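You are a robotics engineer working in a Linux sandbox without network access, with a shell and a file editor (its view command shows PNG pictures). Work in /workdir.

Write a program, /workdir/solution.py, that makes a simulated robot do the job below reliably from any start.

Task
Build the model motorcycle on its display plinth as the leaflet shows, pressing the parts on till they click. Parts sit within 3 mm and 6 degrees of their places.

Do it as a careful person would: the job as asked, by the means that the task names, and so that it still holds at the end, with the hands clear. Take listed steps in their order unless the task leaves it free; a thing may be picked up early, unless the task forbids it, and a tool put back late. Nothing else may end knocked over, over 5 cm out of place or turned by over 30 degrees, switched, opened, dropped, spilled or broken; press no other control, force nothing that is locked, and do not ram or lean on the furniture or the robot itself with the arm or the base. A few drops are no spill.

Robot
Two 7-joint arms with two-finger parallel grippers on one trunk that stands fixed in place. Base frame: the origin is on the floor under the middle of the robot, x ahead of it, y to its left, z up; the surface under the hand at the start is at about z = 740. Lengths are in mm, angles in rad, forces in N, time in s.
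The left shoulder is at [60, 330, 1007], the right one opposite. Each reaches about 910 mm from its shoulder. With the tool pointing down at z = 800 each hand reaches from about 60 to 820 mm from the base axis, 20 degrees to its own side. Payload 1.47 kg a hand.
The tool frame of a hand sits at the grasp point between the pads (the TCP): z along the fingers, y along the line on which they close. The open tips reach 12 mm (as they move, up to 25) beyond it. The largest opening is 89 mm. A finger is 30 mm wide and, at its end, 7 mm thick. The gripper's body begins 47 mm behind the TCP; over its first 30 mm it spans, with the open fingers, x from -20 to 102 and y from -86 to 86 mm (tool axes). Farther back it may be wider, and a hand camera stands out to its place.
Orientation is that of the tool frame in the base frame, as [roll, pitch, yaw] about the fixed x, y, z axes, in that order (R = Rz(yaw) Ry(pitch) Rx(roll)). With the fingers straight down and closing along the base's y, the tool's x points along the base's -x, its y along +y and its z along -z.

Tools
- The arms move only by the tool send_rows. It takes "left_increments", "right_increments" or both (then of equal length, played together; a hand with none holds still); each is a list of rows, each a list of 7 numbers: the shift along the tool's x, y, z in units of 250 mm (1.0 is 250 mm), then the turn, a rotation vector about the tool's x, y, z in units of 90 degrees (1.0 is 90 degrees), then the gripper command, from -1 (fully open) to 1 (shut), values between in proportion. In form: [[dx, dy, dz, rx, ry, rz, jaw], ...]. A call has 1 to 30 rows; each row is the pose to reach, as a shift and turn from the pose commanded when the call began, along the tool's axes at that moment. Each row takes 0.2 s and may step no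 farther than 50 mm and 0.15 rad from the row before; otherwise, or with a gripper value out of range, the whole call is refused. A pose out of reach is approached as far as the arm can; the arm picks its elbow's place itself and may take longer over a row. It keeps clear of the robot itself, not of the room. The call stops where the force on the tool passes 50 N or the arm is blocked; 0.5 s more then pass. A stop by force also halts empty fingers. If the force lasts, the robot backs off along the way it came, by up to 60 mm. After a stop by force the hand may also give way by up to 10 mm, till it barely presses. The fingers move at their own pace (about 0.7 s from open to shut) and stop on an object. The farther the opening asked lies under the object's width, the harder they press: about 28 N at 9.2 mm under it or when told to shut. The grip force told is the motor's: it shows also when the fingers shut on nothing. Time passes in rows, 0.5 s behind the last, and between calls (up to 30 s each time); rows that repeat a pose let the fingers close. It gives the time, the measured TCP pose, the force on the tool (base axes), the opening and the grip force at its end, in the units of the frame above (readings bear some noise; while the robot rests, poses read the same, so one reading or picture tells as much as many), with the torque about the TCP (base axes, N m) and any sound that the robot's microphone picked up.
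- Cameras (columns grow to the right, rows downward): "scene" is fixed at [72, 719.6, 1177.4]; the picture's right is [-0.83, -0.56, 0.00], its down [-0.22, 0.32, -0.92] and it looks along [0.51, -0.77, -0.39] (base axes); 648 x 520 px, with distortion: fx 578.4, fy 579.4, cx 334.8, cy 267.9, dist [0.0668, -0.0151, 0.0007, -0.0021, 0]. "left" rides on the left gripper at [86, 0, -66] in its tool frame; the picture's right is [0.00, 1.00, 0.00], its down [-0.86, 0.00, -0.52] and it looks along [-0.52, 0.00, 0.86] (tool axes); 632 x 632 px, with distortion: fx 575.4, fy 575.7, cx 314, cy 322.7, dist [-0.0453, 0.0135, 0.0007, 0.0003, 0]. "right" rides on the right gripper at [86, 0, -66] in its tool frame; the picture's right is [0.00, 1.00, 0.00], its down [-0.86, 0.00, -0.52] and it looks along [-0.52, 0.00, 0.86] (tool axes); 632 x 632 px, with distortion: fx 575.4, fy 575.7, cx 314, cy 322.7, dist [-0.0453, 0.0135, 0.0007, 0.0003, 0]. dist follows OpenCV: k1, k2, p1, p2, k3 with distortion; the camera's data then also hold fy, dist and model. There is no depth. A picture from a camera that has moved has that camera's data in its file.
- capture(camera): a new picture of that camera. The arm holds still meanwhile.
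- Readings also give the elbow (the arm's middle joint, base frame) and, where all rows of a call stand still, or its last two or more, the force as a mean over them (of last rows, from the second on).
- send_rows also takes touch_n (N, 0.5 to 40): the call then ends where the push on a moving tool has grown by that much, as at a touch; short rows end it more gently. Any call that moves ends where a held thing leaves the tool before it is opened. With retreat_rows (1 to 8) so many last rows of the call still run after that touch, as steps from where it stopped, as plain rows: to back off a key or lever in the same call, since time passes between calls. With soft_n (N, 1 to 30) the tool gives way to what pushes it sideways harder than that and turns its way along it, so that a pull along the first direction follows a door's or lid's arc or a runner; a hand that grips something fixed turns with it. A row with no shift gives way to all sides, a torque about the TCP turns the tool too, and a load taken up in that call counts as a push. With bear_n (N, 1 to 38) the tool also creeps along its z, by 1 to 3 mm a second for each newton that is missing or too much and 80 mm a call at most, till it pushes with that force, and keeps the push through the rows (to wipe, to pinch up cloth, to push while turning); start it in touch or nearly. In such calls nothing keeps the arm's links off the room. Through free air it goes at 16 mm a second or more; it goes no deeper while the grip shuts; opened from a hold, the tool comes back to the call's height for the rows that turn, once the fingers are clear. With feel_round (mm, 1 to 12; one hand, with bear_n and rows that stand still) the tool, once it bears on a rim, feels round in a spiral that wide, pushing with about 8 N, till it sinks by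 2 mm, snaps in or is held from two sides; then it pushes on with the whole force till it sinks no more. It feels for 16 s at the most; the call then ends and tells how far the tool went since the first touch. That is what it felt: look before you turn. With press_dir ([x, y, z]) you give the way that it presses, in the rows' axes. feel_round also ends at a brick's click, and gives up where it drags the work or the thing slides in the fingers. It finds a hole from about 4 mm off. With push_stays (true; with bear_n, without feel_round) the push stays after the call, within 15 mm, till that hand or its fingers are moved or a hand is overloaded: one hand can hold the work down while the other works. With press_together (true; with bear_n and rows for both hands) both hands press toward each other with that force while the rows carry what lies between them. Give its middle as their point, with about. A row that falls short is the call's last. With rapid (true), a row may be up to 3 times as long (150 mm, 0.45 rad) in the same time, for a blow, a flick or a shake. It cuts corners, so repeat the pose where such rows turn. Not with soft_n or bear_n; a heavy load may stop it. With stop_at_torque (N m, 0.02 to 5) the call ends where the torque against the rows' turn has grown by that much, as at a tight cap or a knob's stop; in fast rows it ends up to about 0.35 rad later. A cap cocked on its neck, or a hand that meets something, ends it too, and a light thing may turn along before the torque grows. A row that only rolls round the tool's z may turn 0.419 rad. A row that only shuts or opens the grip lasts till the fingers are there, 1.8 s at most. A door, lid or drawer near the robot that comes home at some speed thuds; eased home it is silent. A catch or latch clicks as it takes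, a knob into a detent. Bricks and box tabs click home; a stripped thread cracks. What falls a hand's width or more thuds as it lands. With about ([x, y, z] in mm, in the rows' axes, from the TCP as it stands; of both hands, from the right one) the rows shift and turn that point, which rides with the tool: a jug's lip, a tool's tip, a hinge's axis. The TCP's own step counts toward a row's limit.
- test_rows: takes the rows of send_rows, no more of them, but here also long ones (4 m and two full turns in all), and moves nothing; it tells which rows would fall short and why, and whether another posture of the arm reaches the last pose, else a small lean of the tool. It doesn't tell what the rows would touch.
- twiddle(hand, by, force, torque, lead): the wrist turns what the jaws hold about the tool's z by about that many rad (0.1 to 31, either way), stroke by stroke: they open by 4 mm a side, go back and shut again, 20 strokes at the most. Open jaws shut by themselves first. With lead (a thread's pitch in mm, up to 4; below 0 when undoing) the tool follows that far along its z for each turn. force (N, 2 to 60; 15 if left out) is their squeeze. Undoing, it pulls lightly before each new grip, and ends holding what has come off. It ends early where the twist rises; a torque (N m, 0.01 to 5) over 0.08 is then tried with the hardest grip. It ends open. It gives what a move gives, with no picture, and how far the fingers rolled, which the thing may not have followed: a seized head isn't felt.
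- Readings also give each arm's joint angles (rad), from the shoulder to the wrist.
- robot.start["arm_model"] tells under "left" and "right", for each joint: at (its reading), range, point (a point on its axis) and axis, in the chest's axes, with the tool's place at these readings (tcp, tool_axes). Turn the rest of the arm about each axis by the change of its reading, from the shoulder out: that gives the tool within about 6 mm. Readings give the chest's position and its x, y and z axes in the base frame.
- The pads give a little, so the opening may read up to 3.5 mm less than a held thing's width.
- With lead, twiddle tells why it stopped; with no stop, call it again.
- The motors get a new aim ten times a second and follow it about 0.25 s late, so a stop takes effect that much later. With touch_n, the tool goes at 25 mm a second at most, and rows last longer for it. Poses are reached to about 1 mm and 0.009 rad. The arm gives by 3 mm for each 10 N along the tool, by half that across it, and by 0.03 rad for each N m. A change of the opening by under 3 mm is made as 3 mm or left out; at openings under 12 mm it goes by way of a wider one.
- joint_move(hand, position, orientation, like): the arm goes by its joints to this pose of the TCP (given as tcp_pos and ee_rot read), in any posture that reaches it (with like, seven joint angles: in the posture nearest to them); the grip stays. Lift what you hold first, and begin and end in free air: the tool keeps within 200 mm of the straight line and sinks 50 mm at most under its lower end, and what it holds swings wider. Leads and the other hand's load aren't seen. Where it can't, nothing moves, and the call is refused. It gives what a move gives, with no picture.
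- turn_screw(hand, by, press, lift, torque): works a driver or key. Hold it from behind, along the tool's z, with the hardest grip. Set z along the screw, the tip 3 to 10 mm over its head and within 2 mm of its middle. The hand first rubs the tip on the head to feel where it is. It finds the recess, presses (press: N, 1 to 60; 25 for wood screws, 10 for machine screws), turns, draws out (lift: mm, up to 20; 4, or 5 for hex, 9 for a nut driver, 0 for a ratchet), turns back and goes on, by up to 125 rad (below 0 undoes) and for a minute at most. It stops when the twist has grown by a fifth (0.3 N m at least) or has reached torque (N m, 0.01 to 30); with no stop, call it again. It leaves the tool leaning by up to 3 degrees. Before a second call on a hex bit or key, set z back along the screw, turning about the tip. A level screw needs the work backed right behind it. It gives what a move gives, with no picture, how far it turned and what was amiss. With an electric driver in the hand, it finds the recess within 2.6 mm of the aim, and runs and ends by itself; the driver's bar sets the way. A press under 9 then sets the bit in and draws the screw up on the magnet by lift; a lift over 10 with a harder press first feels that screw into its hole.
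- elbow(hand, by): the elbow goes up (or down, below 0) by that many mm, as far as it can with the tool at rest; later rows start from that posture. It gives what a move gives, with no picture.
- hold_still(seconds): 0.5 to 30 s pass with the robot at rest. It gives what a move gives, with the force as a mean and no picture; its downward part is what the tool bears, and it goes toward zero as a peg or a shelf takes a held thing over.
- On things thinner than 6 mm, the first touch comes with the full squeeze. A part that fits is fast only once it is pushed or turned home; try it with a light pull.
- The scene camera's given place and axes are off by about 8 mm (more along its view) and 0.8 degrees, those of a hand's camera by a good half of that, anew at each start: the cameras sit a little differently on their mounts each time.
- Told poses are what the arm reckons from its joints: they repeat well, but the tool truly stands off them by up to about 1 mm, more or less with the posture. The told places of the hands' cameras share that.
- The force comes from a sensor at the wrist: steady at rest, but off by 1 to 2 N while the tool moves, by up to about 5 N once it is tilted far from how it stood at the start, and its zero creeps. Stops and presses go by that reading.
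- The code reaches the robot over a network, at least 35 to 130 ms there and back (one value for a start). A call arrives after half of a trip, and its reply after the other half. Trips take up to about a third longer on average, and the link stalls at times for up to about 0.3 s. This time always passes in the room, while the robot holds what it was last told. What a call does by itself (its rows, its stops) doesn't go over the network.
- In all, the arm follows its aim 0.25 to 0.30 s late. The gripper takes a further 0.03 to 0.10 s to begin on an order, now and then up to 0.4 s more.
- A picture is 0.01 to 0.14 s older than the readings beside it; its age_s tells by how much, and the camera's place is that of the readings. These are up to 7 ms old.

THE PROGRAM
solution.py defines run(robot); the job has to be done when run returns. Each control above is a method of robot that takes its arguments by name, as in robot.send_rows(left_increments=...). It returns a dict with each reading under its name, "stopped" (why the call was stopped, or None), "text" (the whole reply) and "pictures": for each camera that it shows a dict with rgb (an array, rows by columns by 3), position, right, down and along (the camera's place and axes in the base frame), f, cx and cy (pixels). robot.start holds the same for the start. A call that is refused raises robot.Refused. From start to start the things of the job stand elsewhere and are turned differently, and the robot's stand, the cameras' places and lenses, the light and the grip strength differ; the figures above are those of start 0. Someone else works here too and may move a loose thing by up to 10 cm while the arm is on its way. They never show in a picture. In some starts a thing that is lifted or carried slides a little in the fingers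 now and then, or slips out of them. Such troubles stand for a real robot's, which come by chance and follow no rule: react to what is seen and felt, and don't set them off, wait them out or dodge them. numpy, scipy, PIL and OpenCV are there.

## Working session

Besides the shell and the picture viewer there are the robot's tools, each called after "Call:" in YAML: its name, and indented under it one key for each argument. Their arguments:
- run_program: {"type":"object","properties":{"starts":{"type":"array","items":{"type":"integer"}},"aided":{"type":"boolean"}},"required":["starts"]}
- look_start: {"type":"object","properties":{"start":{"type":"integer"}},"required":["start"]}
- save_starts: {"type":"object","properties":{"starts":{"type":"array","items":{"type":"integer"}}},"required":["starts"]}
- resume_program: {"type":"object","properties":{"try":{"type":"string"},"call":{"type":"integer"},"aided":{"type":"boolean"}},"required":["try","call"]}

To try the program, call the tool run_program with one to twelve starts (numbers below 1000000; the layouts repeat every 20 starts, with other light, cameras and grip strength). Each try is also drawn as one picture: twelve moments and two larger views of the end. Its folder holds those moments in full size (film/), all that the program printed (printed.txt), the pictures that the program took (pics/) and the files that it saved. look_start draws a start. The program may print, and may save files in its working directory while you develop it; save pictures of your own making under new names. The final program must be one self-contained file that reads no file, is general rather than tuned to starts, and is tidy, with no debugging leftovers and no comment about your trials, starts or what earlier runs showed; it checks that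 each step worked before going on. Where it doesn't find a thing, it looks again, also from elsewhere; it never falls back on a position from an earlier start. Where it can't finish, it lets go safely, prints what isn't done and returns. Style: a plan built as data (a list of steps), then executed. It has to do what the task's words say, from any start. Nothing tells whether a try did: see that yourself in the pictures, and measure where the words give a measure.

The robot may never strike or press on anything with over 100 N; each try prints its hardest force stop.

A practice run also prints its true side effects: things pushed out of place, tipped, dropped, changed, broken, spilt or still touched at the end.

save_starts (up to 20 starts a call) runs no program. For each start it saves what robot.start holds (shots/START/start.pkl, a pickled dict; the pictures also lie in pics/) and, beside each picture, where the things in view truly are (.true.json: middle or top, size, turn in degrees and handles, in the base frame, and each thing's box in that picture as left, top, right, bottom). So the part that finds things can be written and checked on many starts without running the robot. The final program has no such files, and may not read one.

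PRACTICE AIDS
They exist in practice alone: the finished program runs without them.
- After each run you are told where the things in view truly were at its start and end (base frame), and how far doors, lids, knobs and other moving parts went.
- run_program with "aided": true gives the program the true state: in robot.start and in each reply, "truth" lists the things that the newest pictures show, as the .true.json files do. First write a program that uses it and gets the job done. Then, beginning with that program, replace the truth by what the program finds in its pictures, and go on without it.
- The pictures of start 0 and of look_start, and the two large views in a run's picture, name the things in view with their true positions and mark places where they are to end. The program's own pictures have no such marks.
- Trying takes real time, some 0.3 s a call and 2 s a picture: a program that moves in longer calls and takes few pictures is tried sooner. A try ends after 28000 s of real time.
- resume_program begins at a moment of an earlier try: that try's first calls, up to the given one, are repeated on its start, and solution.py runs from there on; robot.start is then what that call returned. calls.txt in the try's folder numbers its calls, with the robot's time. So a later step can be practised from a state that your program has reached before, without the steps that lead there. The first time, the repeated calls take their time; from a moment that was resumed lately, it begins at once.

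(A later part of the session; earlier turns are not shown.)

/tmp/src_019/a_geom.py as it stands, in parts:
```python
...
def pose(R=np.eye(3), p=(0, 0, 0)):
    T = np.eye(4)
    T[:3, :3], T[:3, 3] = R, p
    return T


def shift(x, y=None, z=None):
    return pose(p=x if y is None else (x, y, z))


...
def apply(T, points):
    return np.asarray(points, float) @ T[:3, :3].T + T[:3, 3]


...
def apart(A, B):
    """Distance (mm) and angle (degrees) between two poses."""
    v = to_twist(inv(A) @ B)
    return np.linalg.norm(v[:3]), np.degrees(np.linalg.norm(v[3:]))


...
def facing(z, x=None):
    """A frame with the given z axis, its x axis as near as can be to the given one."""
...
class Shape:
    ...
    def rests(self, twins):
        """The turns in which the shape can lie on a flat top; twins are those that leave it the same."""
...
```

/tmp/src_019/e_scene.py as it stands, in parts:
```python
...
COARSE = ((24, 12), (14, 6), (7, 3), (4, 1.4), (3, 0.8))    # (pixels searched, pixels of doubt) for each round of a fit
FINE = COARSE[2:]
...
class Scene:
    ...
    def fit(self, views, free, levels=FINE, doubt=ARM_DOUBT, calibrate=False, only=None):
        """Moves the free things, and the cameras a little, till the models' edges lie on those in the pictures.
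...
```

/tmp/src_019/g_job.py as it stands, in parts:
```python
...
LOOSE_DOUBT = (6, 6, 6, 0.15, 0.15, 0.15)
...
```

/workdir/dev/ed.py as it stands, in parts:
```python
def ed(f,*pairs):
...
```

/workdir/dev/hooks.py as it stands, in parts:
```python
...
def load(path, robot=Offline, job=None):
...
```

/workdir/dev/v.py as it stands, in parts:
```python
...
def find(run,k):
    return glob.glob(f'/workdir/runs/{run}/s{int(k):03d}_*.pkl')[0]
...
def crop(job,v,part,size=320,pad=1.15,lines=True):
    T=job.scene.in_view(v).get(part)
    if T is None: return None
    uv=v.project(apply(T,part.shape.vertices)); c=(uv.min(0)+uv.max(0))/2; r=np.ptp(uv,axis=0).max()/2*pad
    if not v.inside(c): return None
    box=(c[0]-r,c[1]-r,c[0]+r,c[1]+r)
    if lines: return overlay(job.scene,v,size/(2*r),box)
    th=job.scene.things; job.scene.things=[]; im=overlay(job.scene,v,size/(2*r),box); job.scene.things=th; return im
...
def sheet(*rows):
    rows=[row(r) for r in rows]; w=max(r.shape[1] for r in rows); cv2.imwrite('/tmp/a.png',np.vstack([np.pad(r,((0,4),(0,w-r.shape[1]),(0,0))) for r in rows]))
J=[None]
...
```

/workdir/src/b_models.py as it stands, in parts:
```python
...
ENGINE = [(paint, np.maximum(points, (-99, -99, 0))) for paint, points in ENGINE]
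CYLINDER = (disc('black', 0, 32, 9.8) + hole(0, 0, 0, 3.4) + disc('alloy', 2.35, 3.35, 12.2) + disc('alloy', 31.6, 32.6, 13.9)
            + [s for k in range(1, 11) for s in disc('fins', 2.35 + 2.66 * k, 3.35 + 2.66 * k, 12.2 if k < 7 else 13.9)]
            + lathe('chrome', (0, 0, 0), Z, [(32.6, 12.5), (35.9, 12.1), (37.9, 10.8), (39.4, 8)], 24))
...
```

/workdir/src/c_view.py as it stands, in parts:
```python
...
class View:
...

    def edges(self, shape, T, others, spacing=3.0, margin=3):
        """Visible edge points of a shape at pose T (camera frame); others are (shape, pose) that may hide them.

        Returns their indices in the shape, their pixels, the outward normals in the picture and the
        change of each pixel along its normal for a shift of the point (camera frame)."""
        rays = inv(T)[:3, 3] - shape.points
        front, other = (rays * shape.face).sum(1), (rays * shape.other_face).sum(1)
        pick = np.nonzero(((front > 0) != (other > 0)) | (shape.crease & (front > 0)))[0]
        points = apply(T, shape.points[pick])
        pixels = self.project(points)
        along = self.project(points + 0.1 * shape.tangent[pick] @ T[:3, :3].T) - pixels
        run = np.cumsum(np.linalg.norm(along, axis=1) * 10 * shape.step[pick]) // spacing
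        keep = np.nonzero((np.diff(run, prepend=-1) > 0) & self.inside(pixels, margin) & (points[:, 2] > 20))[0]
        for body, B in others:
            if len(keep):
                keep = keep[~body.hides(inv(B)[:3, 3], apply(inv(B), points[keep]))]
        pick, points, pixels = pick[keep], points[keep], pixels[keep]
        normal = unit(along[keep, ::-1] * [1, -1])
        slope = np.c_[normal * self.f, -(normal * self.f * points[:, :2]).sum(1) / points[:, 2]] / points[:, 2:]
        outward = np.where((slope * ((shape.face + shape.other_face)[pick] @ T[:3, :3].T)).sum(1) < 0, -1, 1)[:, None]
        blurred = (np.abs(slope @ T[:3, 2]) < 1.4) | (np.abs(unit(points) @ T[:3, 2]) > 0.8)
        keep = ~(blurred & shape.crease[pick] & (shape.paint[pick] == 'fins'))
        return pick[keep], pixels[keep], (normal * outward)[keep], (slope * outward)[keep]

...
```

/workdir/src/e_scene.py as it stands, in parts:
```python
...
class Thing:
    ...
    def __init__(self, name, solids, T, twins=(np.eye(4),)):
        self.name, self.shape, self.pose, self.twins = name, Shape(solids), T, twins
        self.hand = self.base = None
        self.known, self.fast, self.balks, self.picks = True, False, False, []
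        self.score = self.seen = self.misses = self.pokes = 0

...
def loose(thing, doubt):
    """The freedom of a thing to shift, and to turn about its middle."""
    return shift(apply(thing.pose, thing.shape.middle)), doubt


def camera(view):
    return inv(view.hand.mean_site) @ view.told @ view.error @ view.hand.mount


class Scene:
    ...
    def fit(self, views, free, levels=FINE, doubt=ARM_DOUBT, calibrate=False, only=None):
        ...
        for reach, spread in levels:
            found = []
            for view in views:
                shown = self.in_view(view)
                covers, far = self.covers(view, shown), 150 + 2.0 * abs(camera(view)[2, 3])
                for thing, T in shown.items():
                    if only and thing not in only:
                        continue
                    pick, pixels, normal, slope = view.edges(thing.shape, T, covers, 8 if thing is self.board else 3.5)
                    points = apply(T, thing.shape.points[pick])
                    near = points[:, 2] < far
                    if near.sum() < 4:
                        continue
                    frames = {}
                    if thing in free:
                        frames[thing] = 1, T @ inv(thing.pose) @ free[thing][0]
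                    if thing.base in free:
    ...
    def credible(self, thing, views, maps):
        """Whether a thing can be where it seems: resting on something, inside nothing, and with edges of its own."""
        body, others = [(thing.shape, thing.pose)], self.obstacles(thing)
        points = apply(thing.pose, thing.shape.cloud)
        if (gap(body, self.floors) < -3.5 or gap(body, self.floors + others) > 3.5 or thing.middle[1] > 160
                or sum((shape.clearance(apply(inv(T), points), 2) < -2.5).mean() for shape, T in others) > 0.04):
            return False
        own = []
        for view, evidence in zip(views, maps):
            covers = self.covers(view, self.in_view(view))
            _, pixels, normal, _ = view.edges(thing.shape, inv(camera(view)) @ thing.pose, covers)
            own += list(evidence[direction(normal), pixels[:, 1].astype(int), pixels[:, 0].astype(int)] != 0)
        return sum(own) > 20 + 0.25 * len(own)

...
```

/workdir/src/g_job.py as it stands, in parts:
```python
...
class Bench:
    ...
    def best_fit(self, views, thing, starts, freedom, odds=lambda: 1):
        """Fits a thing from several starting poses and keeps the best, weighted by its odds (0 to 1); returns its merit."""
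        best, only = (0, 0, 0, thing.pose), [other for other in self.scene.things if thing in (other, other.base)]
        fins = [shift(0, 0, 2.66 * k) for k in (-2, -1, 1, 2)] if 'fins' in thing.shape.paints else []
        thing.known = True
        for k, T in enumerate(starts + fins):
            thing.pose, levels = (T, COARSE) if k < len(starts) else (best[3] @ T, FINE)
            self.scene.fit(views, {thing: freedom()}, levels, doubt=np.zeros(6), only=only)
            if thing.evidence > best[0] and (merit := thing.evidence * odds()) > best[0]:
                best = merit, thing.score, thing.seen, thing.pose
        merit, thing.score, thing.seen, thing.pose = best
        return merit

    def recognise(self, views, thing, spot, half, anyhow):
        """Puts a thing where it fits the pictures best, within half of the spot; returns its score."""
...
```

```bash
cd /workdir/dev; ls; cat hooks.py build.py lib.py ed.py v.py; cat ev.sh
```

```text
__pycache__
ba0.py
build.py
clips.py
dbg.py
e.py
ed.py
ev.sh
exp.py
fing.txt
fit.py
fit1.py
fitf.py
g.py
he0.npy
hooks.py
lib.py
meas.py
mock.py
mock2.py
models.txt
models0.txt
pfit.py
rb.py
st.py
st1.pkl
t.py
t2.py
v.py
vis.py
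x1.py

# ---- development hooks
import os, sys, time, pickle, resource, copy
np.set_printoptions(precision=2, suppress=True, linewidth=200)
DEV = dict(n=0, clock=0, shots=0, out=None, saves=0, quiet=False)
def tw(T): return np.round(to_twist(T) * [1, 1, 1, 57.296, 57.296, 57.296], 2)
def log(*a):
    if DEV['out'] is None: DEV['out'] = open('log.txt', 'w')
    a = [round(float(x), 2) if isinstance(x, (float, np.floating)) else x for x in a]
    print(f"{DEV['n']} {DEV['clock']:.0f}s", *[str(x).replace('np.float64', '') for x in a], file=DEV['out'], flush=True)
def overlay(scene, view, zoom=1, box=None, g=0.6, hot=()):
    im = ((view.rgb[..., ::-1] / 255.) ** g * 255).astype(np.uint8)
    x0, y0, x1, y1 = box or (0, 0, *view.size)
    A = np.array([[zoom, 0, (0.5 - x0) * zoom - 0.5], [0, zoom, (0.5 - y0) * zoom - 0.5]])
    im = cv2.warpAffine(im, A, (int((x1 - x0) * zoom), int((y1 - y0) * zoom)), flags=cv2.INTER_CUBIC)
    shown = scene.in_view(view); covers = scene.covers(view, shown)
    for th, T in shown.items():
        uv = view.edges(th.shape, T, covers, max(1.5, 4 / zoom))[1]
        for u in uv @ A[:, :2].T + A[:, 2]: cv2.circle(im, (int(round(u[0])), int(round(u[1]))), 0 if zoom < 1.4 else 1, (0, 0, 255) if th.hand or th in hot else (0, 255, 0), -1)
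    return im
class Spy:
    def __init__(s, robot): s.r = robot; s.start = robot.start; s.Refused = robot.Refused
    def __getattr__(s, k):
        f = getattr(s.r, k)
        def call(**kw):
            r = f(**kw); DEV['n'] += 1; DEV['clock'] = r.get('clock', DEV['clock'])
            if k == 'test_rows':
                if 'fall short' in r['text']: log('   short', list(kw)[0][:5], len(list(kw.values())[0]), r['text'].replace('\n', ' ')[:330])
                return r
            odd = {a: (b[:230] if isinstance(b, str) else b) for a, b in r.items() if not a.startswith(('left_', 'right_', 'chest', 'stopped in', 'stops so far')) and a not in ('text', 'clock', 'pictures', 'truth', 'taken') and b is not None and 'joints allow' not in a}
            if 'changed by as much' in odd.get('stopped', ''): odd['stopped'] = 'touch'
            if odd and odd != {'stopped': 'touch'}: log('   call', k, {a: b for a, b in kw.items() if 'incr' not in a and a != 'press_dir'}, odd)
            return r
        return call
def snapshot(job, views=()):
    def keep(v):
        d = {k: x for k, x in v.__dict__.items() if k not in ('smooth', 'rgb', 'hand')}
        return dict(d, side=v.hand.side, jpg=cv2.imencode('.jpg', np.ascontiguousarray(v.rgb[..., ::-1]), [1, 97, cv2.IMWRITE_JPEG_SAMPLING_FACTOR, cv2.IMWRITE_JPEG_SAMPLING_FACTOR_444])[1])
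    start = job.link.robot.start
    return dict(n=DEV['n'], hands=[dict({k: v for k, v in h.__dict__.items() if k not in ('link', 'other')}, load=h.load and h.load.name) for h in job.hands],
        plinth=job.scene.plinth.pose, views=[keep(v) for v in views], sounds=job.link.sounds,
        parts={k: {a: (b.side if a == 'hand' and b else bool(b) if a == 'base' else b) for a, b in p.__dict__.items() if a != 'shape'} for k, p in job.parts.items()},
        start=dict(start, pictures={k: dict(p, rgb=np.zeros((8, 8, 3), np.uint8)) for k, p in start['pictures'].items()}),
        reply={k: v for k, v in job.link.reply.items() if k != 'pictures'})
def save(job, tag, views=()):
    if DEV['quiet']: return
    DEV['saves'] += 1; name = f"s{DEV['saves']:03d}_{tag.replace(' ', '_')}.pkl"; pickle.dump(snapshot(job, views), open(name, 'wb'))
    if len(views) != 1: log('== saved', name, 'cpu', round(time.process_time()), 'MB', resource.getrusage(0).ru_maxrss // 1024)
def shot(job, view, tag, hot=()): save(job, 'v ' + tag, [view])
class Offline:
    start = None; Refused = Exception
def load(path, robot=Offline, job=None):
    st = pickle.load(open(path, 'rb')); spy = Spy(robot); spy.start = st['start']; DEV['n'] = st['n']
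    job = job or Job(spy); job.link.reply = st['reply']; job.link.sounds = st['sounds']; job.link.robot = spy
    for h, d in zip(job.hands, st['hands']): h.__dict__.update(d); h.load = job.parts.get(h.load)
    job.scene.plinth.pose = st['plinth']
    for k, d in st['parts'].items():
        p = job.parts[k]; p.__dict__.update(d); p.base = job.scene.plinth if p.base else None
        if p.hand: p.hand = job.hands[p.hand == 'right']
    views = []
    for d in st['views']:
        v = View(dict(st['start']['pictures'][d['side']], rgb=cv2.imdecode(d['jpg'], 1)[..., ::-1])); v.__dict__.update(d); v.hand = job.hands[d['side'] == 'right']; views.append(v)
    return job, views
import glob,sys
def source(): return ''.join(open(f).read() for f in sorted(glob.glob('/workdir/src/*.py')))
if __name__=='__main__':
    s=source()
    if 'final' in sys.argv: s=''.join(l for l in s.splitlines(True) if not l.rstrip().endswith('#dev')).replace('view = self.look(taker','self.look(taker').replace('view = self.look(hand, {part: loose','self.look(hand, {part: loose')
    else: s+=open('/workdir/dev/hooks.py').read()+''.join('\n'+open(f).read() for f in sys.argv[1:])
    open('/workdir/solution.py','w').write(s.rstrip()+'\n')
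import sys,glob,time,pickle,os,json; sys.path.insert(0,'/workdir/dev')
for _f in sorted(glob.glob('/workdir/src/*.py'))+['/workdir/dev/hooks.py']: exec(compile(open(_f).read(),_f,'exec'))
import vis
DEV['out']=sys.stdout; DEV['quiet']=True
STEP={s.name:s for s in PLAN}
class Fake:
    Refused=KeyError
    def __init__(s,n): s.start=pickle.load(open(f'/workdir/shots/{n}/start.pkl','rb'))
def truth(n):
    T={}
    for f in glob.glob(f'/workdir/shots/{n}/pics/*.true.json'):
        d=json.load(open(f)); d=d if isinstance(d,list) else d.get('things',d)
        for t in d: T[t['name']]=t
    return T
def true_site(n):
    f=truth(n%20)['main frame']; return shift(*f['centre'][:2],746)@turn(Z,f['yaw'])@shift(111.8,123,0)
def ed(f,*pairs):
    p='/workdir/src/'+f+'.py' if '/' not in f else f; s=open(p).read()
    for a,b in zip(pairs[::2],pairs[1::2]):
        if isinstance(a,tuple):
            i=s.index(a[0]); j=s.index(a[1],i+1) if a[1] else len(s); s=s[:i]+b+s[j:]
        else:
            assert s.count(a)==1,(s.count(a),a); s=s.replace(a,b)
    open(p,'w').write(s)
from lib import *
def find(run,k):
    return glob.glob(f'/workdir/runs/{run}/s{int(k):03d}_*.pkl')[0]
def show(items,zoom=1,box=None,cols=2,raw=False):
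    ims=[]; job=None
    for run,k,*which in items:
        job,views=load(find(run,k),job=job)
        for i,v in enumerate(views):
            if which and i not in which: continue
            im=overlay(job.scene,v,zoom,box); cv2.putText(im,f'{run[4:]} {os.path.basename(find(run,k))[1:-4]}',(4,14),0,0.45,(0,255,255),1); ims.append(im)
    vis.mosaic(ims,cols)
if __name__=='__main__':
    a=sys.argv[1:]; zoom=float(os.environ.get('Z',1)); box=eval(os.environ.get('B','None')); items=[]
    for x in a:
        if '_' in x: run=x
        else: items.append((run,*map(int,x.split(','))))
    show(items,zoom,box,int(os.environ.get('C',2)))
def crop(job,v,part,size=320,pad=1.15,lines=True):
    T=job.scene.in_view(v).get(part)
    if T is None: return None
    uv=v.project(apply(T,part.shape.vertices)); c=(uv.min(0)+uv.max(0))/2; r=np.ptp(uv,axis=0).max()/2*pad
    if not v.inside(c): return None
    box=(c[0]-r,c[1]-r,c[0]+r,c[1]+r)
    if lines: return overlay(job.scene,v,size/(2*r),box)
    th=job.scene.things; job.scene.things=[]; im=overlay(job.scene,v,size/(2*r),box); job.scene.things=th; return im
def rect(job,v,part,o,u,w,ur,wr,k=10,g=0.6,tick=5):
    """rectified picture of the plane through o with axes u (right), w (up) in the part's frame"""
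    T=job.scene.in_view(v)[part]; a=np.arange(ur[0],ur[1],1/k); b=np.arange(wr[1],wr[0],-1/k)
    P=np.asarray(o,float)+a[None,:,None]*np.asarray(u,float)+b[:,None,None]*np.asarray(w,float)
    im=cv2.remap(((v.rgb[...,::-1]/255.)**g*255).astype(np.uint8),v.project(apply(T,P)).astype(np.float32),None,cv2.INTER_CUBIC)
    for x in range(int(np.ceil(ur[0]/tick))*tick,int(ur[1]),tick):
        c=int((x-ur[0])*k); cv2.line(im,(c,0),(c,8),(0,0,255)); cv2.putText(im,str(x),(c-8,20),0,0.35,(0,0,255))
        for y in range(int(np.ceil(wr[0]/tick))*tick,int(wr[1]),tick): cv2.circle(im,(c,int((wr[1]-y)*k)),1,(0,0,255),-1)
    for y in range(int(np.ceil(wr[0]/tick))*tick,int(wr[1]),tick):
        c=int((wr[1]-y)*k); cv2.putText(im,str(y),(1,c+4),0,0.35,(0,0,255))
    return im
def row(ims):
    h=max(i.shape[0] for i in ims); return np.hstack([np.pad(i,((0,h-i.shape[0]),(0,4),(0,0))) for i in ims])
def sheet(*rows):
    rows=[row(r) for r in rows]; w=max(r.shape[1] for r in rows); cv2.imwrite('/tmp/a.png',np.vstack([np.pad(r,((0,4),(0,w-r.shape[1]),(0,0))) for r in rows]))
J=[None]
def get(run,k,name,i=0):
    J[0],vs=load(find(run,k),job=J[0]); return J[0],vs[i],J[0].parts[name]
#!/bin/bash
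# notable events of runs
for d in "$@"; do echo "=== $d"; grep -a "TROUBLE\|swing\|handover\|recognise\|slid?\|pop\|offered\|call .*stopped\|thud\|NOTE" $d/log.txt | cut -c1-${W:-190} | head -${N:-30}; done
```

```bash
cd /workdir/dev; cat mock.py mock2.py; ls ../runs; ls ../runs/019_start0 | head -80
```

```text
from lib import *
class Mock:
    """kinematics only: checks rows, reach and collisions"""
    class Refused(Exception): pass
    def __init__(s,n):
        s.start=Fake(n).start; s.r=dict(s.start); s.t=0; s.worst=[]
    def setup(s,job): s.job=job
    def put(s,h,T,q): s.r.update({h.side+'_tcp_pos':T[:3,3],h.side+'_ee_rot':Rotation.from_matrix(T[:3,:3]).as_euler('xyz'),h.side+'_joint angles':q})
    def send_rows(s,**kw):
        job=s.job; s.r=dict(s.r,stopped=None); s.r.pop('heard',0)
        for h in job.hands:
            rows=kw.get(h.side+'_increments')
            if not rows: continue
            assert len(rows)<=30; P=T0=h.told; q=h.read('joint angles')
            for row in rows:
                T=T0@from_twist(np.array(row[:6])*np.repeat([250,np.pi/2],3)); d,a=apart(P,T); assert d<=50 and a<=8.59,(d,a); P=T
                q2=s.walk(h,T,q)
                if q2 is None: print('  !! short',h.side,tw(inv(h.site)@T)); break
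                q=q2; s.put(h,T,q); U=inv(h.site)@T
                s.t+=max(0.2,d/25) if 'touch_n' in kw else 0.2
                if d>6:
                    ob=job.scene.obstacles()+job.scene.floors+gripper(h.other.tool,h.other.width)
                    g=gap(h.bodies(U),ob+(h.other.bodies(h.other.tool)[5:] if h.other.load is not h.load else []))
                    if g<0.5 and abs(U[0,3]+126.65)>0.1: print('  !! gap',round(g,1),h.side,tw(U),'step',round(d))
            w=(1-rows[-1][6])*OPEN/2
            if w<1: w=h.width if h.load else getattr(s,'expect',0)
            s.r[h.side+'_width']=w; s.r[h.side+'_finger_force']=28
            if kw.get('touch_n')==4: s.r['stopped']='touch'
        s.t+=0.6; s.r['clock']=s.t; return s.r
    def walk(s,h,T,q):
        q=h.follow([inv(h.site)@T],q)
        return None if q is None or abs(q[6])>3.1 else q
    def test_rows(s,**kw):
        (k,rows),=kw.items(); assert len(rows)<=30; h=s.job.hands[k[0]=='r']; P=T0=h.told; q=h.read('joint angles')
        for row in rows:
            T=T0@from_twist(np.array(row[:6])*np.repeat([250,np.pi/2],3))
            for U in line(P,T,51):
                q=s.walk(h,U,q)
                if q is None: s.why=tw(inv(h.site)@U); return dict(text='fall short')
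            P=T
        return dict(text='ok')
    def joint_move(s,hand,position,orientation,like=None):
        h=s.job.hands[hand=='right']; T=pose(Rotation.from_euler('xyz',orientation).as_matrix(),position)
        s.r=dict(s.r,stopped=None); s.put(h,T,np.array(like)); return s.r
class MJob(Job):
    def look(s,hand,free,view=0):
        for t in s.scene.things: t.score,t.seen=0.8,100
    def press(s,hand,down,zero,limit):
        if limit>20: s.link.sounds.append('snap'); return ['snap']
        return []
    def grasp(s,hand,part,grip):
        s.link.robot.expect=grip.width; Job.grasp(s,hand,part,grip); s.link.robot.expect=0
    def release(s,hand,*a):
        if hand.load.hand is hand: hand.go(hand.tool@shift(0,0,-3))
        return Job.release(s,hand,*a)
KEEP=('TROUBLE','handover','swing')
import lib
def qlog(*a):
    if a[0]=='#####': qlog.s=a[1]
    if a[0] in KEEP: print('   ',qlog.s,*a)
    if a[0]=='laid' and a[3]>20: print('   ',qlog.s,*a[:4])
lib.log=qlog
def make(n):
    m=Mock(n); job=MJob(m); m.setup(job)
    for h in job.hands: h.site=h.mean_site=true_site(n)
    return m,job
if __name__=='__main__':
  for n in map(int,sys.argv[1:]):
    m,job=make(n); t=time.time(); print('layout',n,tw(true_site(n))[[0,1,5]])
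    for s in PLAN:
        t0=m.t; qlog.s=s.name
        try: job.carry_out(s)
        except Trouble as e: print('FAILED',s.name,e); break
        if m.t-t0>50: print('   ^',s.name,round(m.t-t0))
    job.finish(); print('  time',round(m.t),'cpu',round(time.time()-t))
from mock import *
import mock
def trial(n,name,k,yaw,xy):
    m,job=make(n); t=time.time(); ev=[]
    def ql(*a):
        if a[0] in ('TROUBLE',): ev.append('T:'+str(a[1]))
        if a[0] in ('handover','swing'): ev.append(a[0][0]+a[1][0])
        if a[0]=='laid': ev.append(f'pick{a[1][0]}{a[3]:.0f}')
    lib.log=ql
    for s in PLAN:
        p=job.parts[s.name]
        if s.name==name: break
        p.pose,p.base=s.seat,job.scene.plinth
    R=turn(Z,yaw)@([np.eye(4)]+p.shape.rests(p.twins))[k]
    p.pose=shift(*(np.array(xy)-apply(R,p.shape.middle)[:2]),-apply(R,p.shape.vertices)[:,2].min())@R
    def loc(th): th.known=True
    job.locate=loc
    try: job.carry_out(s); r='ok'
    except Trouble as e: r='FAILED'
    print(n,name,k,np.round(R[2,:3],1),yaw,xy,r,' '.join(ev)[:230],'t',round(m.t),'cpu',round(time.time()-t),flush=True)
if __name__=='__main__':
    rng=np.random.default_rng(int(sys.argv[1]))
    for name in sys.argv[2:]:
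        s=STEP[name]; sh=Shape(s.solids)
        for k in range(1,len(sh.rests(s.twins))+1):
            xy=(int(rng.uniform(-100,150)),int(rng.uniform(-170,-130))) if PLAN.index(s)>9 else (-100,-130) if PLAN.index(s)>5 else (40,-120)
            trial(int(rng.integers(20)),name,k,int(rng.uniform(0,360)),xy)
002_start1
004_start1
005_start1
006_start1
007_start1
008_start1
009_start1
010_start1
011_start1
012_start1
013_start1
014_start1
015_start1
016_start1
017_start1
017_start3
017_start4
018_start0
018_start1
018_start11
018_start2
018_start6
018_start8
019_start0
019_start19
019_start2
019_start3
019_start7
019_start8
020_start3
021_start3
022_start3
calls.txt
film
film.png
log.txt
pics
printed.txt
s001_cal.pkl
s002_locate_rear_cylinder.pkl
s003_locate_rear_cylinder.pkl
s004_close_rear_cylinder.pkl
s005_locate_rear_cylinder.pkl
s006_locate_rear_cylinder.pkl
s007_locate_rear_cylinder.pkl
s008_locate_rear_cylinder.pkl
s009_close_rear_cylinder.pkl
s010_v_found_rear_cylinder.pkl
s011_v_wide_wheel_laid.pkl
s012_v_wide_wheel.pkl
s013_v_wide_wheel.pkl
s014_v_wide_wheel.pkl
s015_v_wide_wheel_after.pkl
s016_wide_wheel.pkl
s017_v_frame_laid.pkl
s018_v_frame.pkl
s019_v_frame.pkl
s020_v_frame.pkl
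s021_v_frame_after.pkl
s022_frame.pkl
s023_v_engine_laid.pkl
s024_v_engine.pkl
s025_v_engine.pkl
s026_v_engine.pkl
s027_v_engine_after.pkl
s028_engine.pkl
s029_v_rear_cylinder_laid.pkl
s030_v_rear_cylinder.pkl
s031_v_rear_cylinder.pkl
s032_v_rear_cylinder_offered.pkl
s033_v_rear_cylinder_offered.pkl
s034_v_rear_cylinder.pkl
s035_v_rear_cylinder_offered.pkl
s036_v_rear_cylinder_offered.pkl
s037_v_rear_cylinder.pkl
s038_v_rear_cylinder_offered.pkl
s039_v_rear_cylinder_offered.pkl
s040_v_rear_cylinder.pkl
s041_v_rear_cylinder_offered.pkl
s042_v_rear_cylinder_offered.pkl
s043_v_rear_cylinder.pkl
s044_locate_rear_cylinder.pkl
s045_locate_rear_cylinder.pkl
s046_locate_rear_cylinder.pkl
s047_close_rear_cylinder.pkl
s048_locate_rear_cylinder.pkl
s049_locate_rear_cylinder.pkl
s050_close_rear_cylinder.pkl
s051_locate_rear_cylinder.pkl
s052_locate_rear_cylinder.pkl
s053_locate_rear_cylinder.pkl
s054_locate_rear_cylinder.pkl
s055_locate_rear_cylinder.pkl
s056_close_rear_cylinder.pkl
s057_locate_rear_cylinder.pkl
s058_locate_rear_cylinder.pkl
s059_close_rear_cylinder.pkl
s060_v_found_rear_cylinder.pkl
solution.py
```

```bash
cd /workdir/dev; cat t.py | head -40; cat t2.py | head -40; grep -a "recognise\|saved" ../runs/019_start0/log.txt | head -30
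```

```text
from v import *
for run,name,ks in (('019_start0','rear cylinder',(3,8,9,44,46,49,55,58,59)),('019_start2','right pannier',(97,98))):
  for k in ks:
    J[0],vs=load(find(run,k),job=J[0]); job=J[0]; p=job.parts[name]; c=camera(vs[0]); close='close' in find(run,k)
    spot=p.middle if close else (c[:3,3]+c[:3,2]*(20-c[2,3])/c[2,2])*[1,1,0]
    t=time.time(); job.recognise(vs,p,spot,14 if close else 140,k in (58,59)); print(k,p.seen,round(time.time()-t))
from lib import *
sc=Scene(); parts=[Thing(s.name,s.solids,s.seat) for s in PLAN[:5]]; sc.things+=parts; o=sc.obstacles(); s=PLAN[5]; sh=Shape(s.solids); res=[]
for name,xs,z0,w in (('pipe',range(30,72,8),12.2,5.8),('muffler',range(-80,-10,10),21.3,8.8)):
  for x in xs:
    for lean in (0,10,20,30,45):
        for deep in (3,5):
            a=np.radians(lean); g=grip(x,deep*np.sin(a),z0-deep*np.cos(a),w,5,lean=lean)
            G=[min(gap(gripper(s.seat@shift(0,0,h)@k.tool,k.opening),o) for h in (0,10,25)) for k in g]
            own=gap(gripper(g[0].tool,g[0].opening),[(sh,np.eye(4))]); fl=gap(gripper(g[0].tool,g[0].opening),[(sc.board.shape,np.eye(4))])
            res.append((round(min(max(G),own+1,fl),1),name,x,lean,deep,np.round(G,1),round(own,1),round(fl,1)))
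for r in sorted(res,key=lambda r:-r[0])[:25]: print(*r)
34 36s == saved s001_cal.pkl cpu 5 MB 270
45 49s == saved s002_locate_rear_cylinder.pkl cpu 6 MB 270
45 49s recognise rear cylinder 140 False 120 0 [ 184.81 -110.18   19.51] [0. 0. 1.]
45 49s recognise rear cylinder 140 True 272 0 [ 184.81 -110.18   19.51] [0. 0. 1.]
54 65s == saved s003_locate_rear_cylinder.pkl cpu 15 MB 270
54 65s recognise rear cylinder 140 False 120 0.59 [ 183.37 -174.03   16.07] [-0.14 -0.03 -0.99]
63 74s == saved s004_close_rear_cylinder.pkl cpu 16 MB 270
63 74s recognise rear cylinder 14 False 120 0 [ 183.37 -174.03   16.07] [-0.14 -0.03 -0.99]
63 74s recognise rear cylinder 14 True 272 0.47 [ 186.99 -171.6    15.62] [ 0.22 -0.02 -0.97]
105 91s == saved s006_locate_rear_cylinder.pkl cpu 21 MB 270
105 91s recognise rear cylinder 140 False 120 0 [ 186.99 -171.6    15.62] [ 0.22 -0.02 -0.97]
148 114s == saved s008_locate_rear_cylinder.pkl cpu 23 MB 270
148 114s recognise rear cylinder 140 False 120 0.6 [ 459.06 -202.94    6.86] [-0.76  0.65 -0.05]
161 123s == saved s009_close_rear_cylinder.pkl cpu 25 MB 270
161 123s recognise rear cylinder 14 False 120 0.59 [ 467.87 -208.56    5.87] [-0.78  0.63 -0.04]
161 123s recognise rear cylinder 14 True 272 0.62 [ 467.5  -208.22    6.69] [0.55 0.83 0.09]
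184 150s == saved s016_wide_wheel.pkl cpu 29 MB 270
210 180s == saved s022_frame.pkl cpu 30 MB 270
242 214s == saved s028_engine.pkl cpu 34 MB 270
375 398s == saved s044_locate_rear_cylinder.pkl cpu 78 MB 270
375 398s recognise rear cylinder 140 False 120 0.4 [-168.59 -213.26   11.77] [-0.77  0.63 -0.09]
375 398s recognise rear cylinder 140 True 272 0 [-168.59 -213.26   11.77] [-0.77  0.63 -0.09]
390 420s == saved s045_locate_rear_cylinder.pkl cpu 83 MB 270
390 420s recognise rear cylinder 140 False 120 0.3 [-133.87 -313.43    5.09] [-0.79  0.6   0.11]
401 434s == saved s046_locate_rear_cylinder.pkl cpu 85 MB 270
401 434s recognise rear cylinder 140 False 120 0.43 [-342.52  -92.93   10.18] [-0.77  0.64 -0.02]
413 443s == saved s047_close_rear_cylinder.pkl cpu 87 MB 270
413 443s recognise rear cylinder 14 False 120 0.38 [-345.16  -89.75   11.69] [-0.01  0.16 -0.99]
413 443s recognise rear cylinder 14 True 272 0.4 [-341.98  -82.35   25.96] [-0.03 -0.85  0.52]
443 455s == saved s048_locate_rear_cylinder.pkl cpu 91 MB 270
```

```bash
cd /workdir/dev; cat > t.py <<'E'
from v import *
run='019_start0'; name='rear cylinder'
J[0],vs=load(find(run,9),job=J[0]); job=J[0]; p=job.parts[name]
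p.known=True
job.recognise(vs,p,p.middle,14,False); p.known=True; P=p.pose
r1=[crop(job,v,p,300,1.5,False) for v in vs]; r2=[crop(job,v,p,300,1.5) for v in vs]
J[0],vs=load(find(run,8),job=J[0]); p.pose=P; p.known=True
r3=[crop(job,v,p,300,1.5,False) for v in vs]
sheet(r1,r2,[r for r in r3 if r is not None])
E
python t.py
```

```text
161 0s recognise rear cylinder 14 False 150 0.48 [ 462.21 -205.16    5.33] [-0.8   0.6  -0.05]
```

View /tmp/a.png

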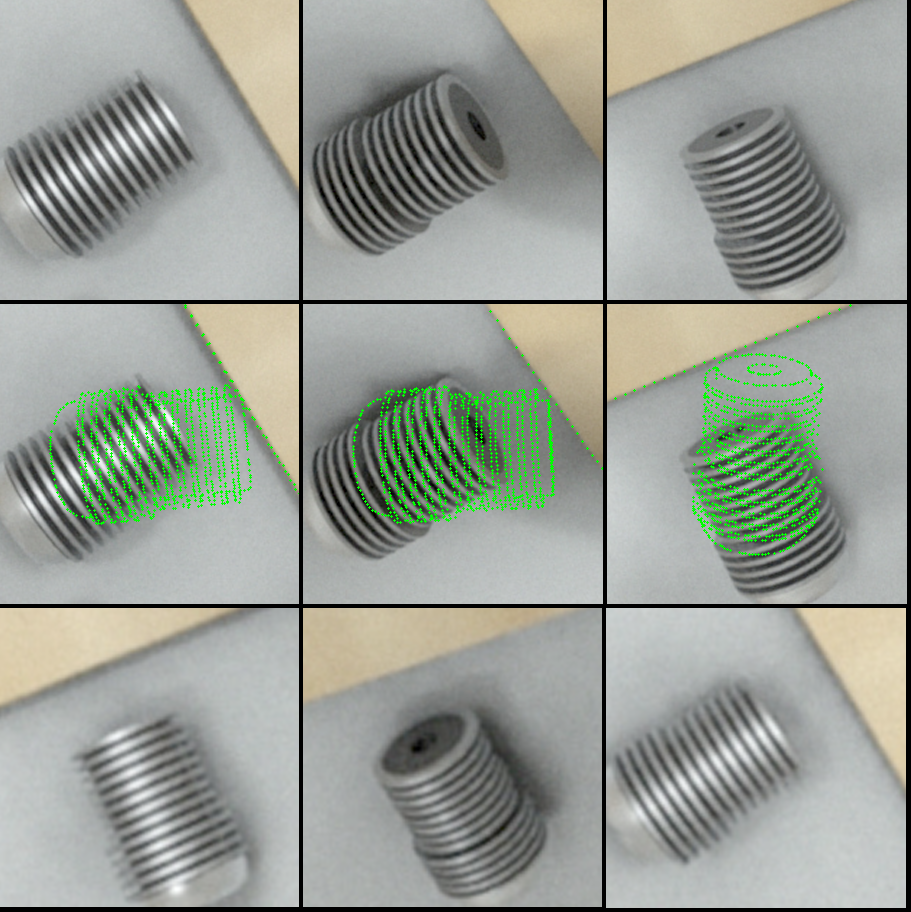

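```bash
cd /workdir/dev; cat > t.py <<'E'
from v import *
run='019_start0'; name='rear cylinder'
J[0],vs=load(find(run,int(sys.argv[1])),job=J[0]); job=J[0]; p=job.parts[name]
sc=job.scene; old=sc.search
def s2(*a,**k):
    r=old(*a,**k)
    for T in r:
        p.pose=T; p.known=True; m=p.middle
        sc.fit(vs,{p:loose(p,LOOSE_DOUBT)},COARSE,doubt=np.zeros(6),only=[p]); a=(p.middle,p.pose[:3,2],round(p.score,2),p.seen)
        p.pose=T
        sc.fit(vs,{p:loose(p,LOOSE_DOUBT)},FINE,doubt=np.zeros(6),only=[p])
        print(m,T[:3,2],'->',*a,'|',p.middle,p.pose[:3,2],round(p.score,2),p.seen)
    p.known=False
    return r
sc.search=s2
print([R[2,:3] for R in p.shape.rests(p.twins)])
job.recognise(vs,p,np.array([459,-203,0]),int(sys.argv[2]),False)
E
python t.py 9 14; python t.py 8 140
```

```text
[array([-0.99,  0.13,  0.09]), array([ 0.,  0., -1.]), array([0., 0., 1.]), array([ 0.18,  0.44, -0.88])]
[ 471.   -207.      6.61] [-0.99 -0.09  0.09] -> [ 468.27 -208.01    3.73] [-0.99 -0.07  0.12] 0.77 2166 | [ 471.07 -207.27    4.91] [-0.99 -0.08  0.1 ] 0.76 2189
[ 473.   -207.      6.61] [0.99 0.09 0.09] -> [ 472.   -207.06    0.73] [ 0.97  0.16 -0.17] 0.74 2199 | [ 472.81 -208.12    6.41] [0.99 0.05 0.1 ] 0.79 2283
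[ 469.   -209.      6.61] [-0.99  0.12  0.09] -> [ 466.64 -206.91    3.04] [-0.97 -0.01  0.23] 0.74 2139 | [ 469.06 -208.01    5.97] [-0.99  0.09  0.1 ] 0.75 2229
[ 473.   -209.      6.61] [ 0.99 -0.12  0.09] -> [ 473.62 -207.38   -0.45] [ 0.99 -0.13 -0.1 ] 0.71 2213 | [ 473.57 -207.99    5.38] [ 0.99 -0.07  0.1 ] 0.75 2259
[ 469.   -207.      6.61] [-0.95 -0.3   0.09] -> [ 466.18 -209.05    5.2 ] [-0.94 -0.21  0.28] 0.72 2180 | [ 468.92 -207.42    5.9 ] [-0.95 -0.29  0.11] 0.74 2155
[ 473.   -205.      6.61] [0.95 0.3  0.09] -> [ 472.5  -206.15    0.31] [ 0.91  0.38 -0.16] 0.69 2178 | [ 473.08 -205.85    5.11] [0.96 0.29 0.03] 0.7 2263
[ 473.   -209.      6.61] [ 0.94 -0.32  0.09] -> [ 474.79 -206.51   -2.4 ] [ 0.89 -0.43 -0.15] 0.62 2164 | [ 473.11 -208.97    5.55] [ 0.95 -0.32  0.06] 0.66 2275
[ 471.   -211.      6.61] [-0.94  0.32  0.09] -> [ 469.74 -206.28    2.28] [-0.94  0.19  0.29] 0.7 2113 | [ 470.97 -209.84    5.03] [-0.95  0.29  0.14] 0.67 2176
[ 471.   -205.      6.61] [-0.87 -0.49  0.09] -> [ 469.02 -209.87    5.53] [-0.84 -0.38  0.4 ] 0.64 1694 | [ 470.9  -205.88    5.14] [-0.87 -0.47  0.15] 0.66 2113
[ 473.   -203.      6.61] [0.87 0.49 0.09] -> [ 473.1  -206.26   -0.94] [ 0.8   0.56 -0.21] 0.61 1968 | [ 473.15 -203.03    5.72] [0.86 0.5  0.07] 0.62 2267
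[ 473.   -205.      6.61] [-0.75 -0.66  0.09] -> [ 471.69 -210.14    5.07] [-0.63 -0.58  0.53] 0.55 1668 | [ 472.8  -205.99    5.38] [-0.75 -0.65  0.17] 0.55 1837
[ 473.   -211.      6.61] [-0.86  0.51  0.09] -> [ 473.32 -205.55   -0.24] [-0.75  0.49  0.45] 0.56 1815 | [ 473.27 -210.14    5.4 ] [-0.85  0.51  0.12] 0.59 2180
161 0s recognise rear cylinder 14 False 150 0.61 [ 468.94 -206.58    5.78] [-0.99  0.05  0.15]
[array([-0.99,  0.13,  0.09]), array([ 0.,  0., -1.]), array([0., 0., 1.]), array([ 0.18,  0.44, -0.88])]
[ 473.   -206.5     7.11] [0.99 0.09 0.09] -> [ 477.29 -207.81   -5.68] [0.96 0.24 0.13] 0.83 1020 | [ 474.78 -208.66    6.32] [0.98 0.07 0.18] 0.89 1068
[ 469.5  -206.5     7.11] [-0.95 -0.3   0.09] -> [ 468.37 -211.94    0.04] [-0.77 -0.51  0.39] 0.57 532 | [ 468.91 -206.12    3.23] [-0.94 -0.31  0.11] 0.81 881
[ 473.   -210.      7.11] [ 0.94 -0.32  0.09] -> [ 474.2  -209.7    -8.37] [ 0.72 -0.69  0.06] 0.58 882 | [ 473.55 -209.65    3.08] [ 0.95 -0.32  0.06] 0.75 926
[ 469.5  -206.5     7.11] [-0.99  0.12  0.09] -> [ 465.91 -207.02    4.34] [-0.82  0.2   0.54] 0.63 367 | [ 468.15 -206.67    6.05] [-0.98  0.11  0.17] 0.83 779
[ 473.   -206.5     7.11] [0.87 0.49 0.09] -> [ 474.55 -208.2     1.92] [ 0.66  0.75 -0.03] 0.56 1069 | [ 473.77 -206.51    4.84] [0.85 0.51 0.1 ] 0.74 1076
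[ 469.5  -210.     10.61] [-0.86  0.51  0.09] -> [ 469.66 -203.41    7.02] [-0.57  0.61  0.55] 0.5 513 | [ 468.1  -209.8     9.82] [-0.8   0.56  0.21] 0.67 780
[ 469.5  -206.5    14.61] [-0.48 -0.02 -0.88] -> [ 476.14 -207.39    6.57] [-0.5   0.01 -0.87] 0.65 589 | [ 472.75 -206.81   13.02] [-0.35 -0.06 -0.93] 0.62 551
[ 466.   -206.5    14.61] [-0.37 -0.29 -0.88] -> [ 471.48 -207.39    6.41] [-0.23 -0.22 -0.95] 0.64 432 | [ 467.52 -205.72   10.78] [-0.34 -0.26 -0.91] 0.6 449
[ 466.   -206.5    13.21] [ 0.  0. -1.] -> [ 470.97 -207.93    7.24] [-0.02 -0.06 -1.  ] 0.67 415 | [ 467.69 -207.11   11.07] [ 0.04 -0.07 -1.  ] 0.61 402
[ 473.   -210.     14.61] [-0.47  0.08 -0.88] -> [ 476.75 -209.09    7.37] [-0.48  0.07 -0.88] 0.63 593 | [ 474.83 -209.78   12.39] [-0.43  0.15 -0.89] 0.59 607
[ 466.   -206.5    14.61] [-0.13 -0.46 -0.88] -> [ 470.86 -207.35    7.47] [-0.08 -0.23 -0.97] 0.65 425 | [ 467.5  -205.72   11.38] [-0.1  -0.36 -0.93] 0.57 436
[ 473.   -206.5    14.61] [-0.44  0.18 -0.88] -> [ 477.46 -208.64    6.8 ] [-0.46  0.1  -0.88] 0.63 596 | [ 474.91 -206.15   11.54] [-0.44  0.14 -0.89] 0.59 600
148 0s recognise rear cylinder 140 False 150 0.56 [ 478.74 -206.64   13.5 ] [ 0.19  0.4  -0.9 ]
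```

```bash
cd /workdir/dev; cat > t.py <<'E'
from v import *
run='019_start0'; name='rear cylinder'
J[0],vs=load(find(run,int(sys.argv[1])),job=J[0]); job=J[0]; p=job.parts[name]
sc=job.scene; p.known=True; res=[]
for d in ((-0.99,-0.07,0.09),(0.99,0.07,0.09)):
  for s in np.arange(-6,6,0.9):
    R=facing(d); T=shift(np.array([471,-207.5,6.6])-apply(R,p.shape.middle))@R@shift(0,0,s); p.pose=T
    sc.fit(vs,{p:loose(p,LOOSE_DOUBT)},FINE[1:],doubt=np.zeros(6),only=[p]); print(round(s,1),p.middle,p.pose[:3,2],round(p.score,2),p.seen,round(p.evidence,1)); res.append((p.evidence*(d[0]<0),p.pose))
p.pose=max(res,key=lambda r:r[0])[1]
sheet([crop(job,v,p,400,1.2,False) for v in vs],[crop(job,v,p,400,1.2) for v in vs])
E
python t.py 9
```

```text
-6.0 [ 476.41 -207.44    6.53] [-0.99 -0.07  0.1 ] 0.68 2164 17.5
-5.1 [ 476.61 -207.11    4.74] [-0.99 -0.07  0.08] 0.69 2167 18.4
-4.2 [ 474.4  -207.2     7.06] [-0.99 -0.08  0.12] 0.69 2197 18.3
-3.3 [ 474.13 -207.57    6.96] [-1.   -0.05  0.07] 0.71 2179 19.0
-2.4 [ 474.02 -207.29    4.8 ] [-0.99 -0.07  0.08] 0.73 2176 20.0
-1.5 [ 471.81 -207.61    7.22] [-0.99 -0.07  0.12] 0.72 2201 19.9
-0.6 [ 471.35 -207.65    7.15] [-1.   -0.05  0.08] 0.73 2194 20.4
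0.3 [ 471.25 -207.35    4.83] [-0.99 -0.07  0.08] 0.77 2188 21.8
1.2 [ 469.41 -207.79    7.35] [-0.99 -0.07  0.11] 0.76 2198 21.6
2.1 [ 469.21 -207.57    7.24] [-1.   -0.05  0.05] 0.77 2218 22.2
3.0 [ 468.79 -207.57    4.81] [-0.99 -0.07  0.07] 0.77 2190 22.0
3.9 [ 467.02 -207.89    7.24] [-0.99 -0.07  0.1 ] 0.75 2218 21.3
4.8 [ 466.74 -207.77    7.07] [-1.   -0.04  0.04] 0.76 2239 21.5
5.7 [ 465.45 -208.11    6.06] [-0.99 -0.08  0.13] 0.73 2195 20.4
-6.0 [ 464.57 -208.36    6.78] [1.   0.03 0.08] 0.62 2346 15.5
-5.1 [ 465.64 -208.23    6.76] [1.   0.04 0.06] 0.65 2322 16.7
-4.2 [ 467.18 -208.2     5.88] [1.   0.04 0.07] 0.69 2284 18.5
-3.3 [ 467.05 -208.22    6.69] [1.   0.04 0.07] 0.69 2317 18.8
-2.4 [ 468.21 -208.15    6.78] [1.   0.04 0.05] 0.7 2303 19.2
-1.5 [ 469.54 -208.06    6.6 ] [1.   0.04 0.05] 0.75 2288 21.6
-0.6 [ 469.68 -208.13    6.63] [1.   0.04 0.06] 0.76 2291 21.8
0.3 [ 470.73 -208.05    6.75] [1.   0.04 0.04] 0.76 2269 21.7
1.2 [ 472.11 -207.95    6.67] [1.   0.04 0.04] 0.81 2263 24.4
2.1 [ 473.   -208.18    7.79] [0.99 0.04 0.14] 0.78 2301 23.0
3.0 [ 473.44 -207.86    6.85] [1.   0.04 0.05] 0.78 2270 23.0
3.9 [ 474.71 -207.87    6.81] [1.   0.04 0.04] 0.87 2261 27.2
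4.8 [ 474.78 -207.83    6.79] [1.   0.04 0.05] 0.86 2275 26.9
5.7 [ 475.97 -207.75    6.98] [1.   0.04 0.04] 0.75 2261 21.6
```

View /tmp/a.png

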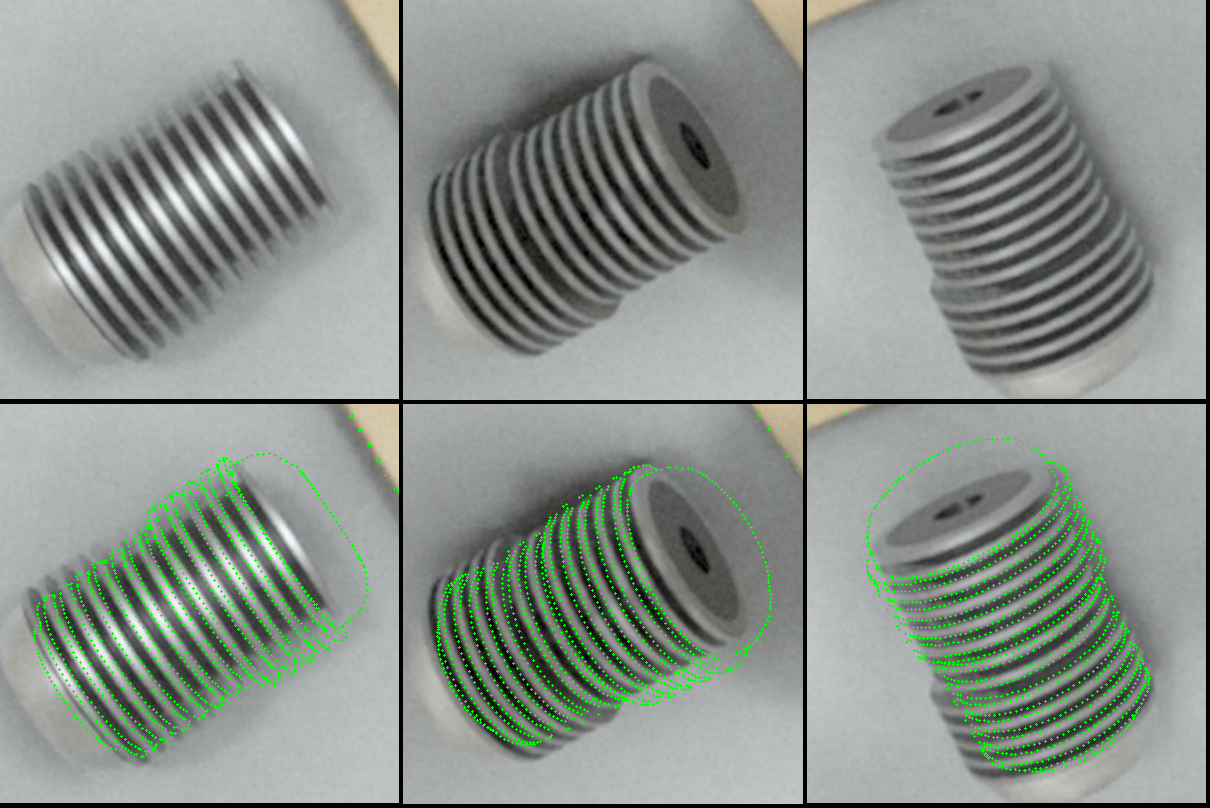

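```bash
cd /workdir/dev; cat > e.py <<'E'
from ed import ed
ed('c_view',
 "def edges(self, shape, T, others, spacing=3.0, margin=3):", "def edges(self, shape, T, others, spacing=3.0, margin=3, coarse=False):",
 "blurred = (np.abs(slope", "blurred = coarse | (np.abs(slope",
 "for a shift of the point (camera frame).\"\"\"", "for a shift of the point (camera frame).\n        Cooling fins are left out where they can't be told apart.\"\"\"")
ed('e_scene',
 "view.edges(thing.shape, T, covers, 8 if thing is self.board else 3.5)", "view.edges(thing.shape, T, covers, 8 if thing is self.board else 3.5, coarse=spread > 2)",
 "        points = apply(thing.pose, thing.shape.cloud)\n        if (gap", "        inner = np.resize(thing.shape.centres, (len(thing.shape.cloud) // 8, 3))\n        points = apply(thing.pose, np.r_[thing.shape.cloud, inner])\n        if (gap",
 "        self.known, self.fast, self.balks, self.picks = True, False, False, []", "        self.known, self.fast, self.picks, self.finned = True, False, [], 'fins' in self.shape.paints")
ed('g_job',
 ("        fins = [shift(0, 0, 2.66", "            if thing.evidence > best[0]"),
 """        tries = [(T, COARSE) for T in starts]
        if thing.finned:
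            tries += [(T @ shift(0, 0, k * FIN_PITCH / 2), FINE[1:]) for T in starts[:4] for k in range(-4, 5)]
        thing.known = True
        for thing.pose, levels in tries:
            self.scene.fit(views, {thing: freedom()}, levels, doubt=np.zeros(6), only=only)
""")
ed('b_models', "CYLINDER = (disc", "FIN_PITCH = 2.66\nCYLINDER = (disc", "2.35 + 2.66 * k, 3.35 + 2.66 * k", "2.35 + FIN_PITCH * k, 3.35 + FIN_PITCH * k")
E
python e.py
cat > t.py <<'E'
from v import *
for run,name,ks in (('019_start0','rear cylinder',(3,4,8,9,44,46,47,49,50,55,56,58,59)),):
  for k in ks:
    J[0],vs=load(find(run,k),job=J[0]); job=J[0]; p=job.parts[name]; c=camera(vs[0]); close='close' in find(run,k)
    spot=p.middle if close else (c[:3,3]+c[:3,2]*(20-c[2,3])/c[2,2])*[1,1,0]
    t=time.time(); job.recognise(vs,p,spot,14 if close else 140,k in (58,59)); print(k,p.seen,p.pose[:3,2],round(time.time()-t))
E
python t.py
```

```text
54 0s recognise rear cylinder 140 False 150 0 [ 184.81 -110.18   19.7 ] [0. 0. 1.]
3 0 [-0. -0.  1.] 5
63 0s recognise rear cylinder 14 False 150 0 [ 183.35 -174.05   15.88] [-0.14 -0.03 -0.99]
4 0 [-0.09 -0.11 -0.99] 5
148 0s recognise rear cylinder 140 False 150 0.9 [ 474.61 -208.34    6.71] [-0.98  0.15  0.1 ]
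8 1061 [0.99 0.06 0.1 ] 4
161 0s recognise rear cylinder 14 False 150 0.84 [ 474.62 -207.76    6.79] [-1.    0.09  0.04]
9 2263 [1.   0.05 0.04] 4
375 0s recognise rear cylinder 140 False 150 0.38 [-162.9  -218.31    9.55] [-0.99  0.12  0.07]
44 928 [ 0.14 -0.99  0.07] 4
401 0s recognise rear cylinder 140 False 150 0.65 [-274.88  -53.56   19.95] [ 0.02 -0.1   0.99]
46 158 [ 0.1  -0.03  0.99] 4
413 0s recognise rear cylinder 14 False 150 0.2 [-333.66  -89.49   17.29] [ 0.08  0.54 -0.84]
47 1244 [ 0.54 -0.08 -0.84] 4
460 0s recognise rear cylinder 140 False 150 0 [-341.99  -82.19   26.06] [-0.03 -0.85  0.52]
49 0 [-0.05  0.85  0.52] 4
473 0s recognise rear cylinder 14 False 150 0.22 [275.59 -81.19  17.28] [ 0.07 -0.02  1.  ]
50 865 [-0.07 -0.03  1.  ] 4
565 0s recognise rear cylinder 140 False 150 0.42 [-374.8   -48.89   15.69] [ 0.02  0.08 -1.  ]
55 361 [ 0.02 -0.08 -1.  ] 4
574 0s recognise rear cylinder 14 False 150 0 [-375.4   -50.85   13.17] [-0.19  0.01 -0.98]
56 0 [-0.01 -0.19 -0.98] 4
621 0s recognise rear cylinder 140 True 289 0.54 [-106.44  -43.49   80.37] [ 0.15 -0.94 -0.3 ]
58 417 [-0.54 -0.79 -0.3 ] 12
651 0s recognise rear cylinder 14 True 289 0.49 [  1.81 -30.43  92.55] [-0.34 -0.41  0.85]
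59 289 [ 0.37 -0.38  0.85] 3
```

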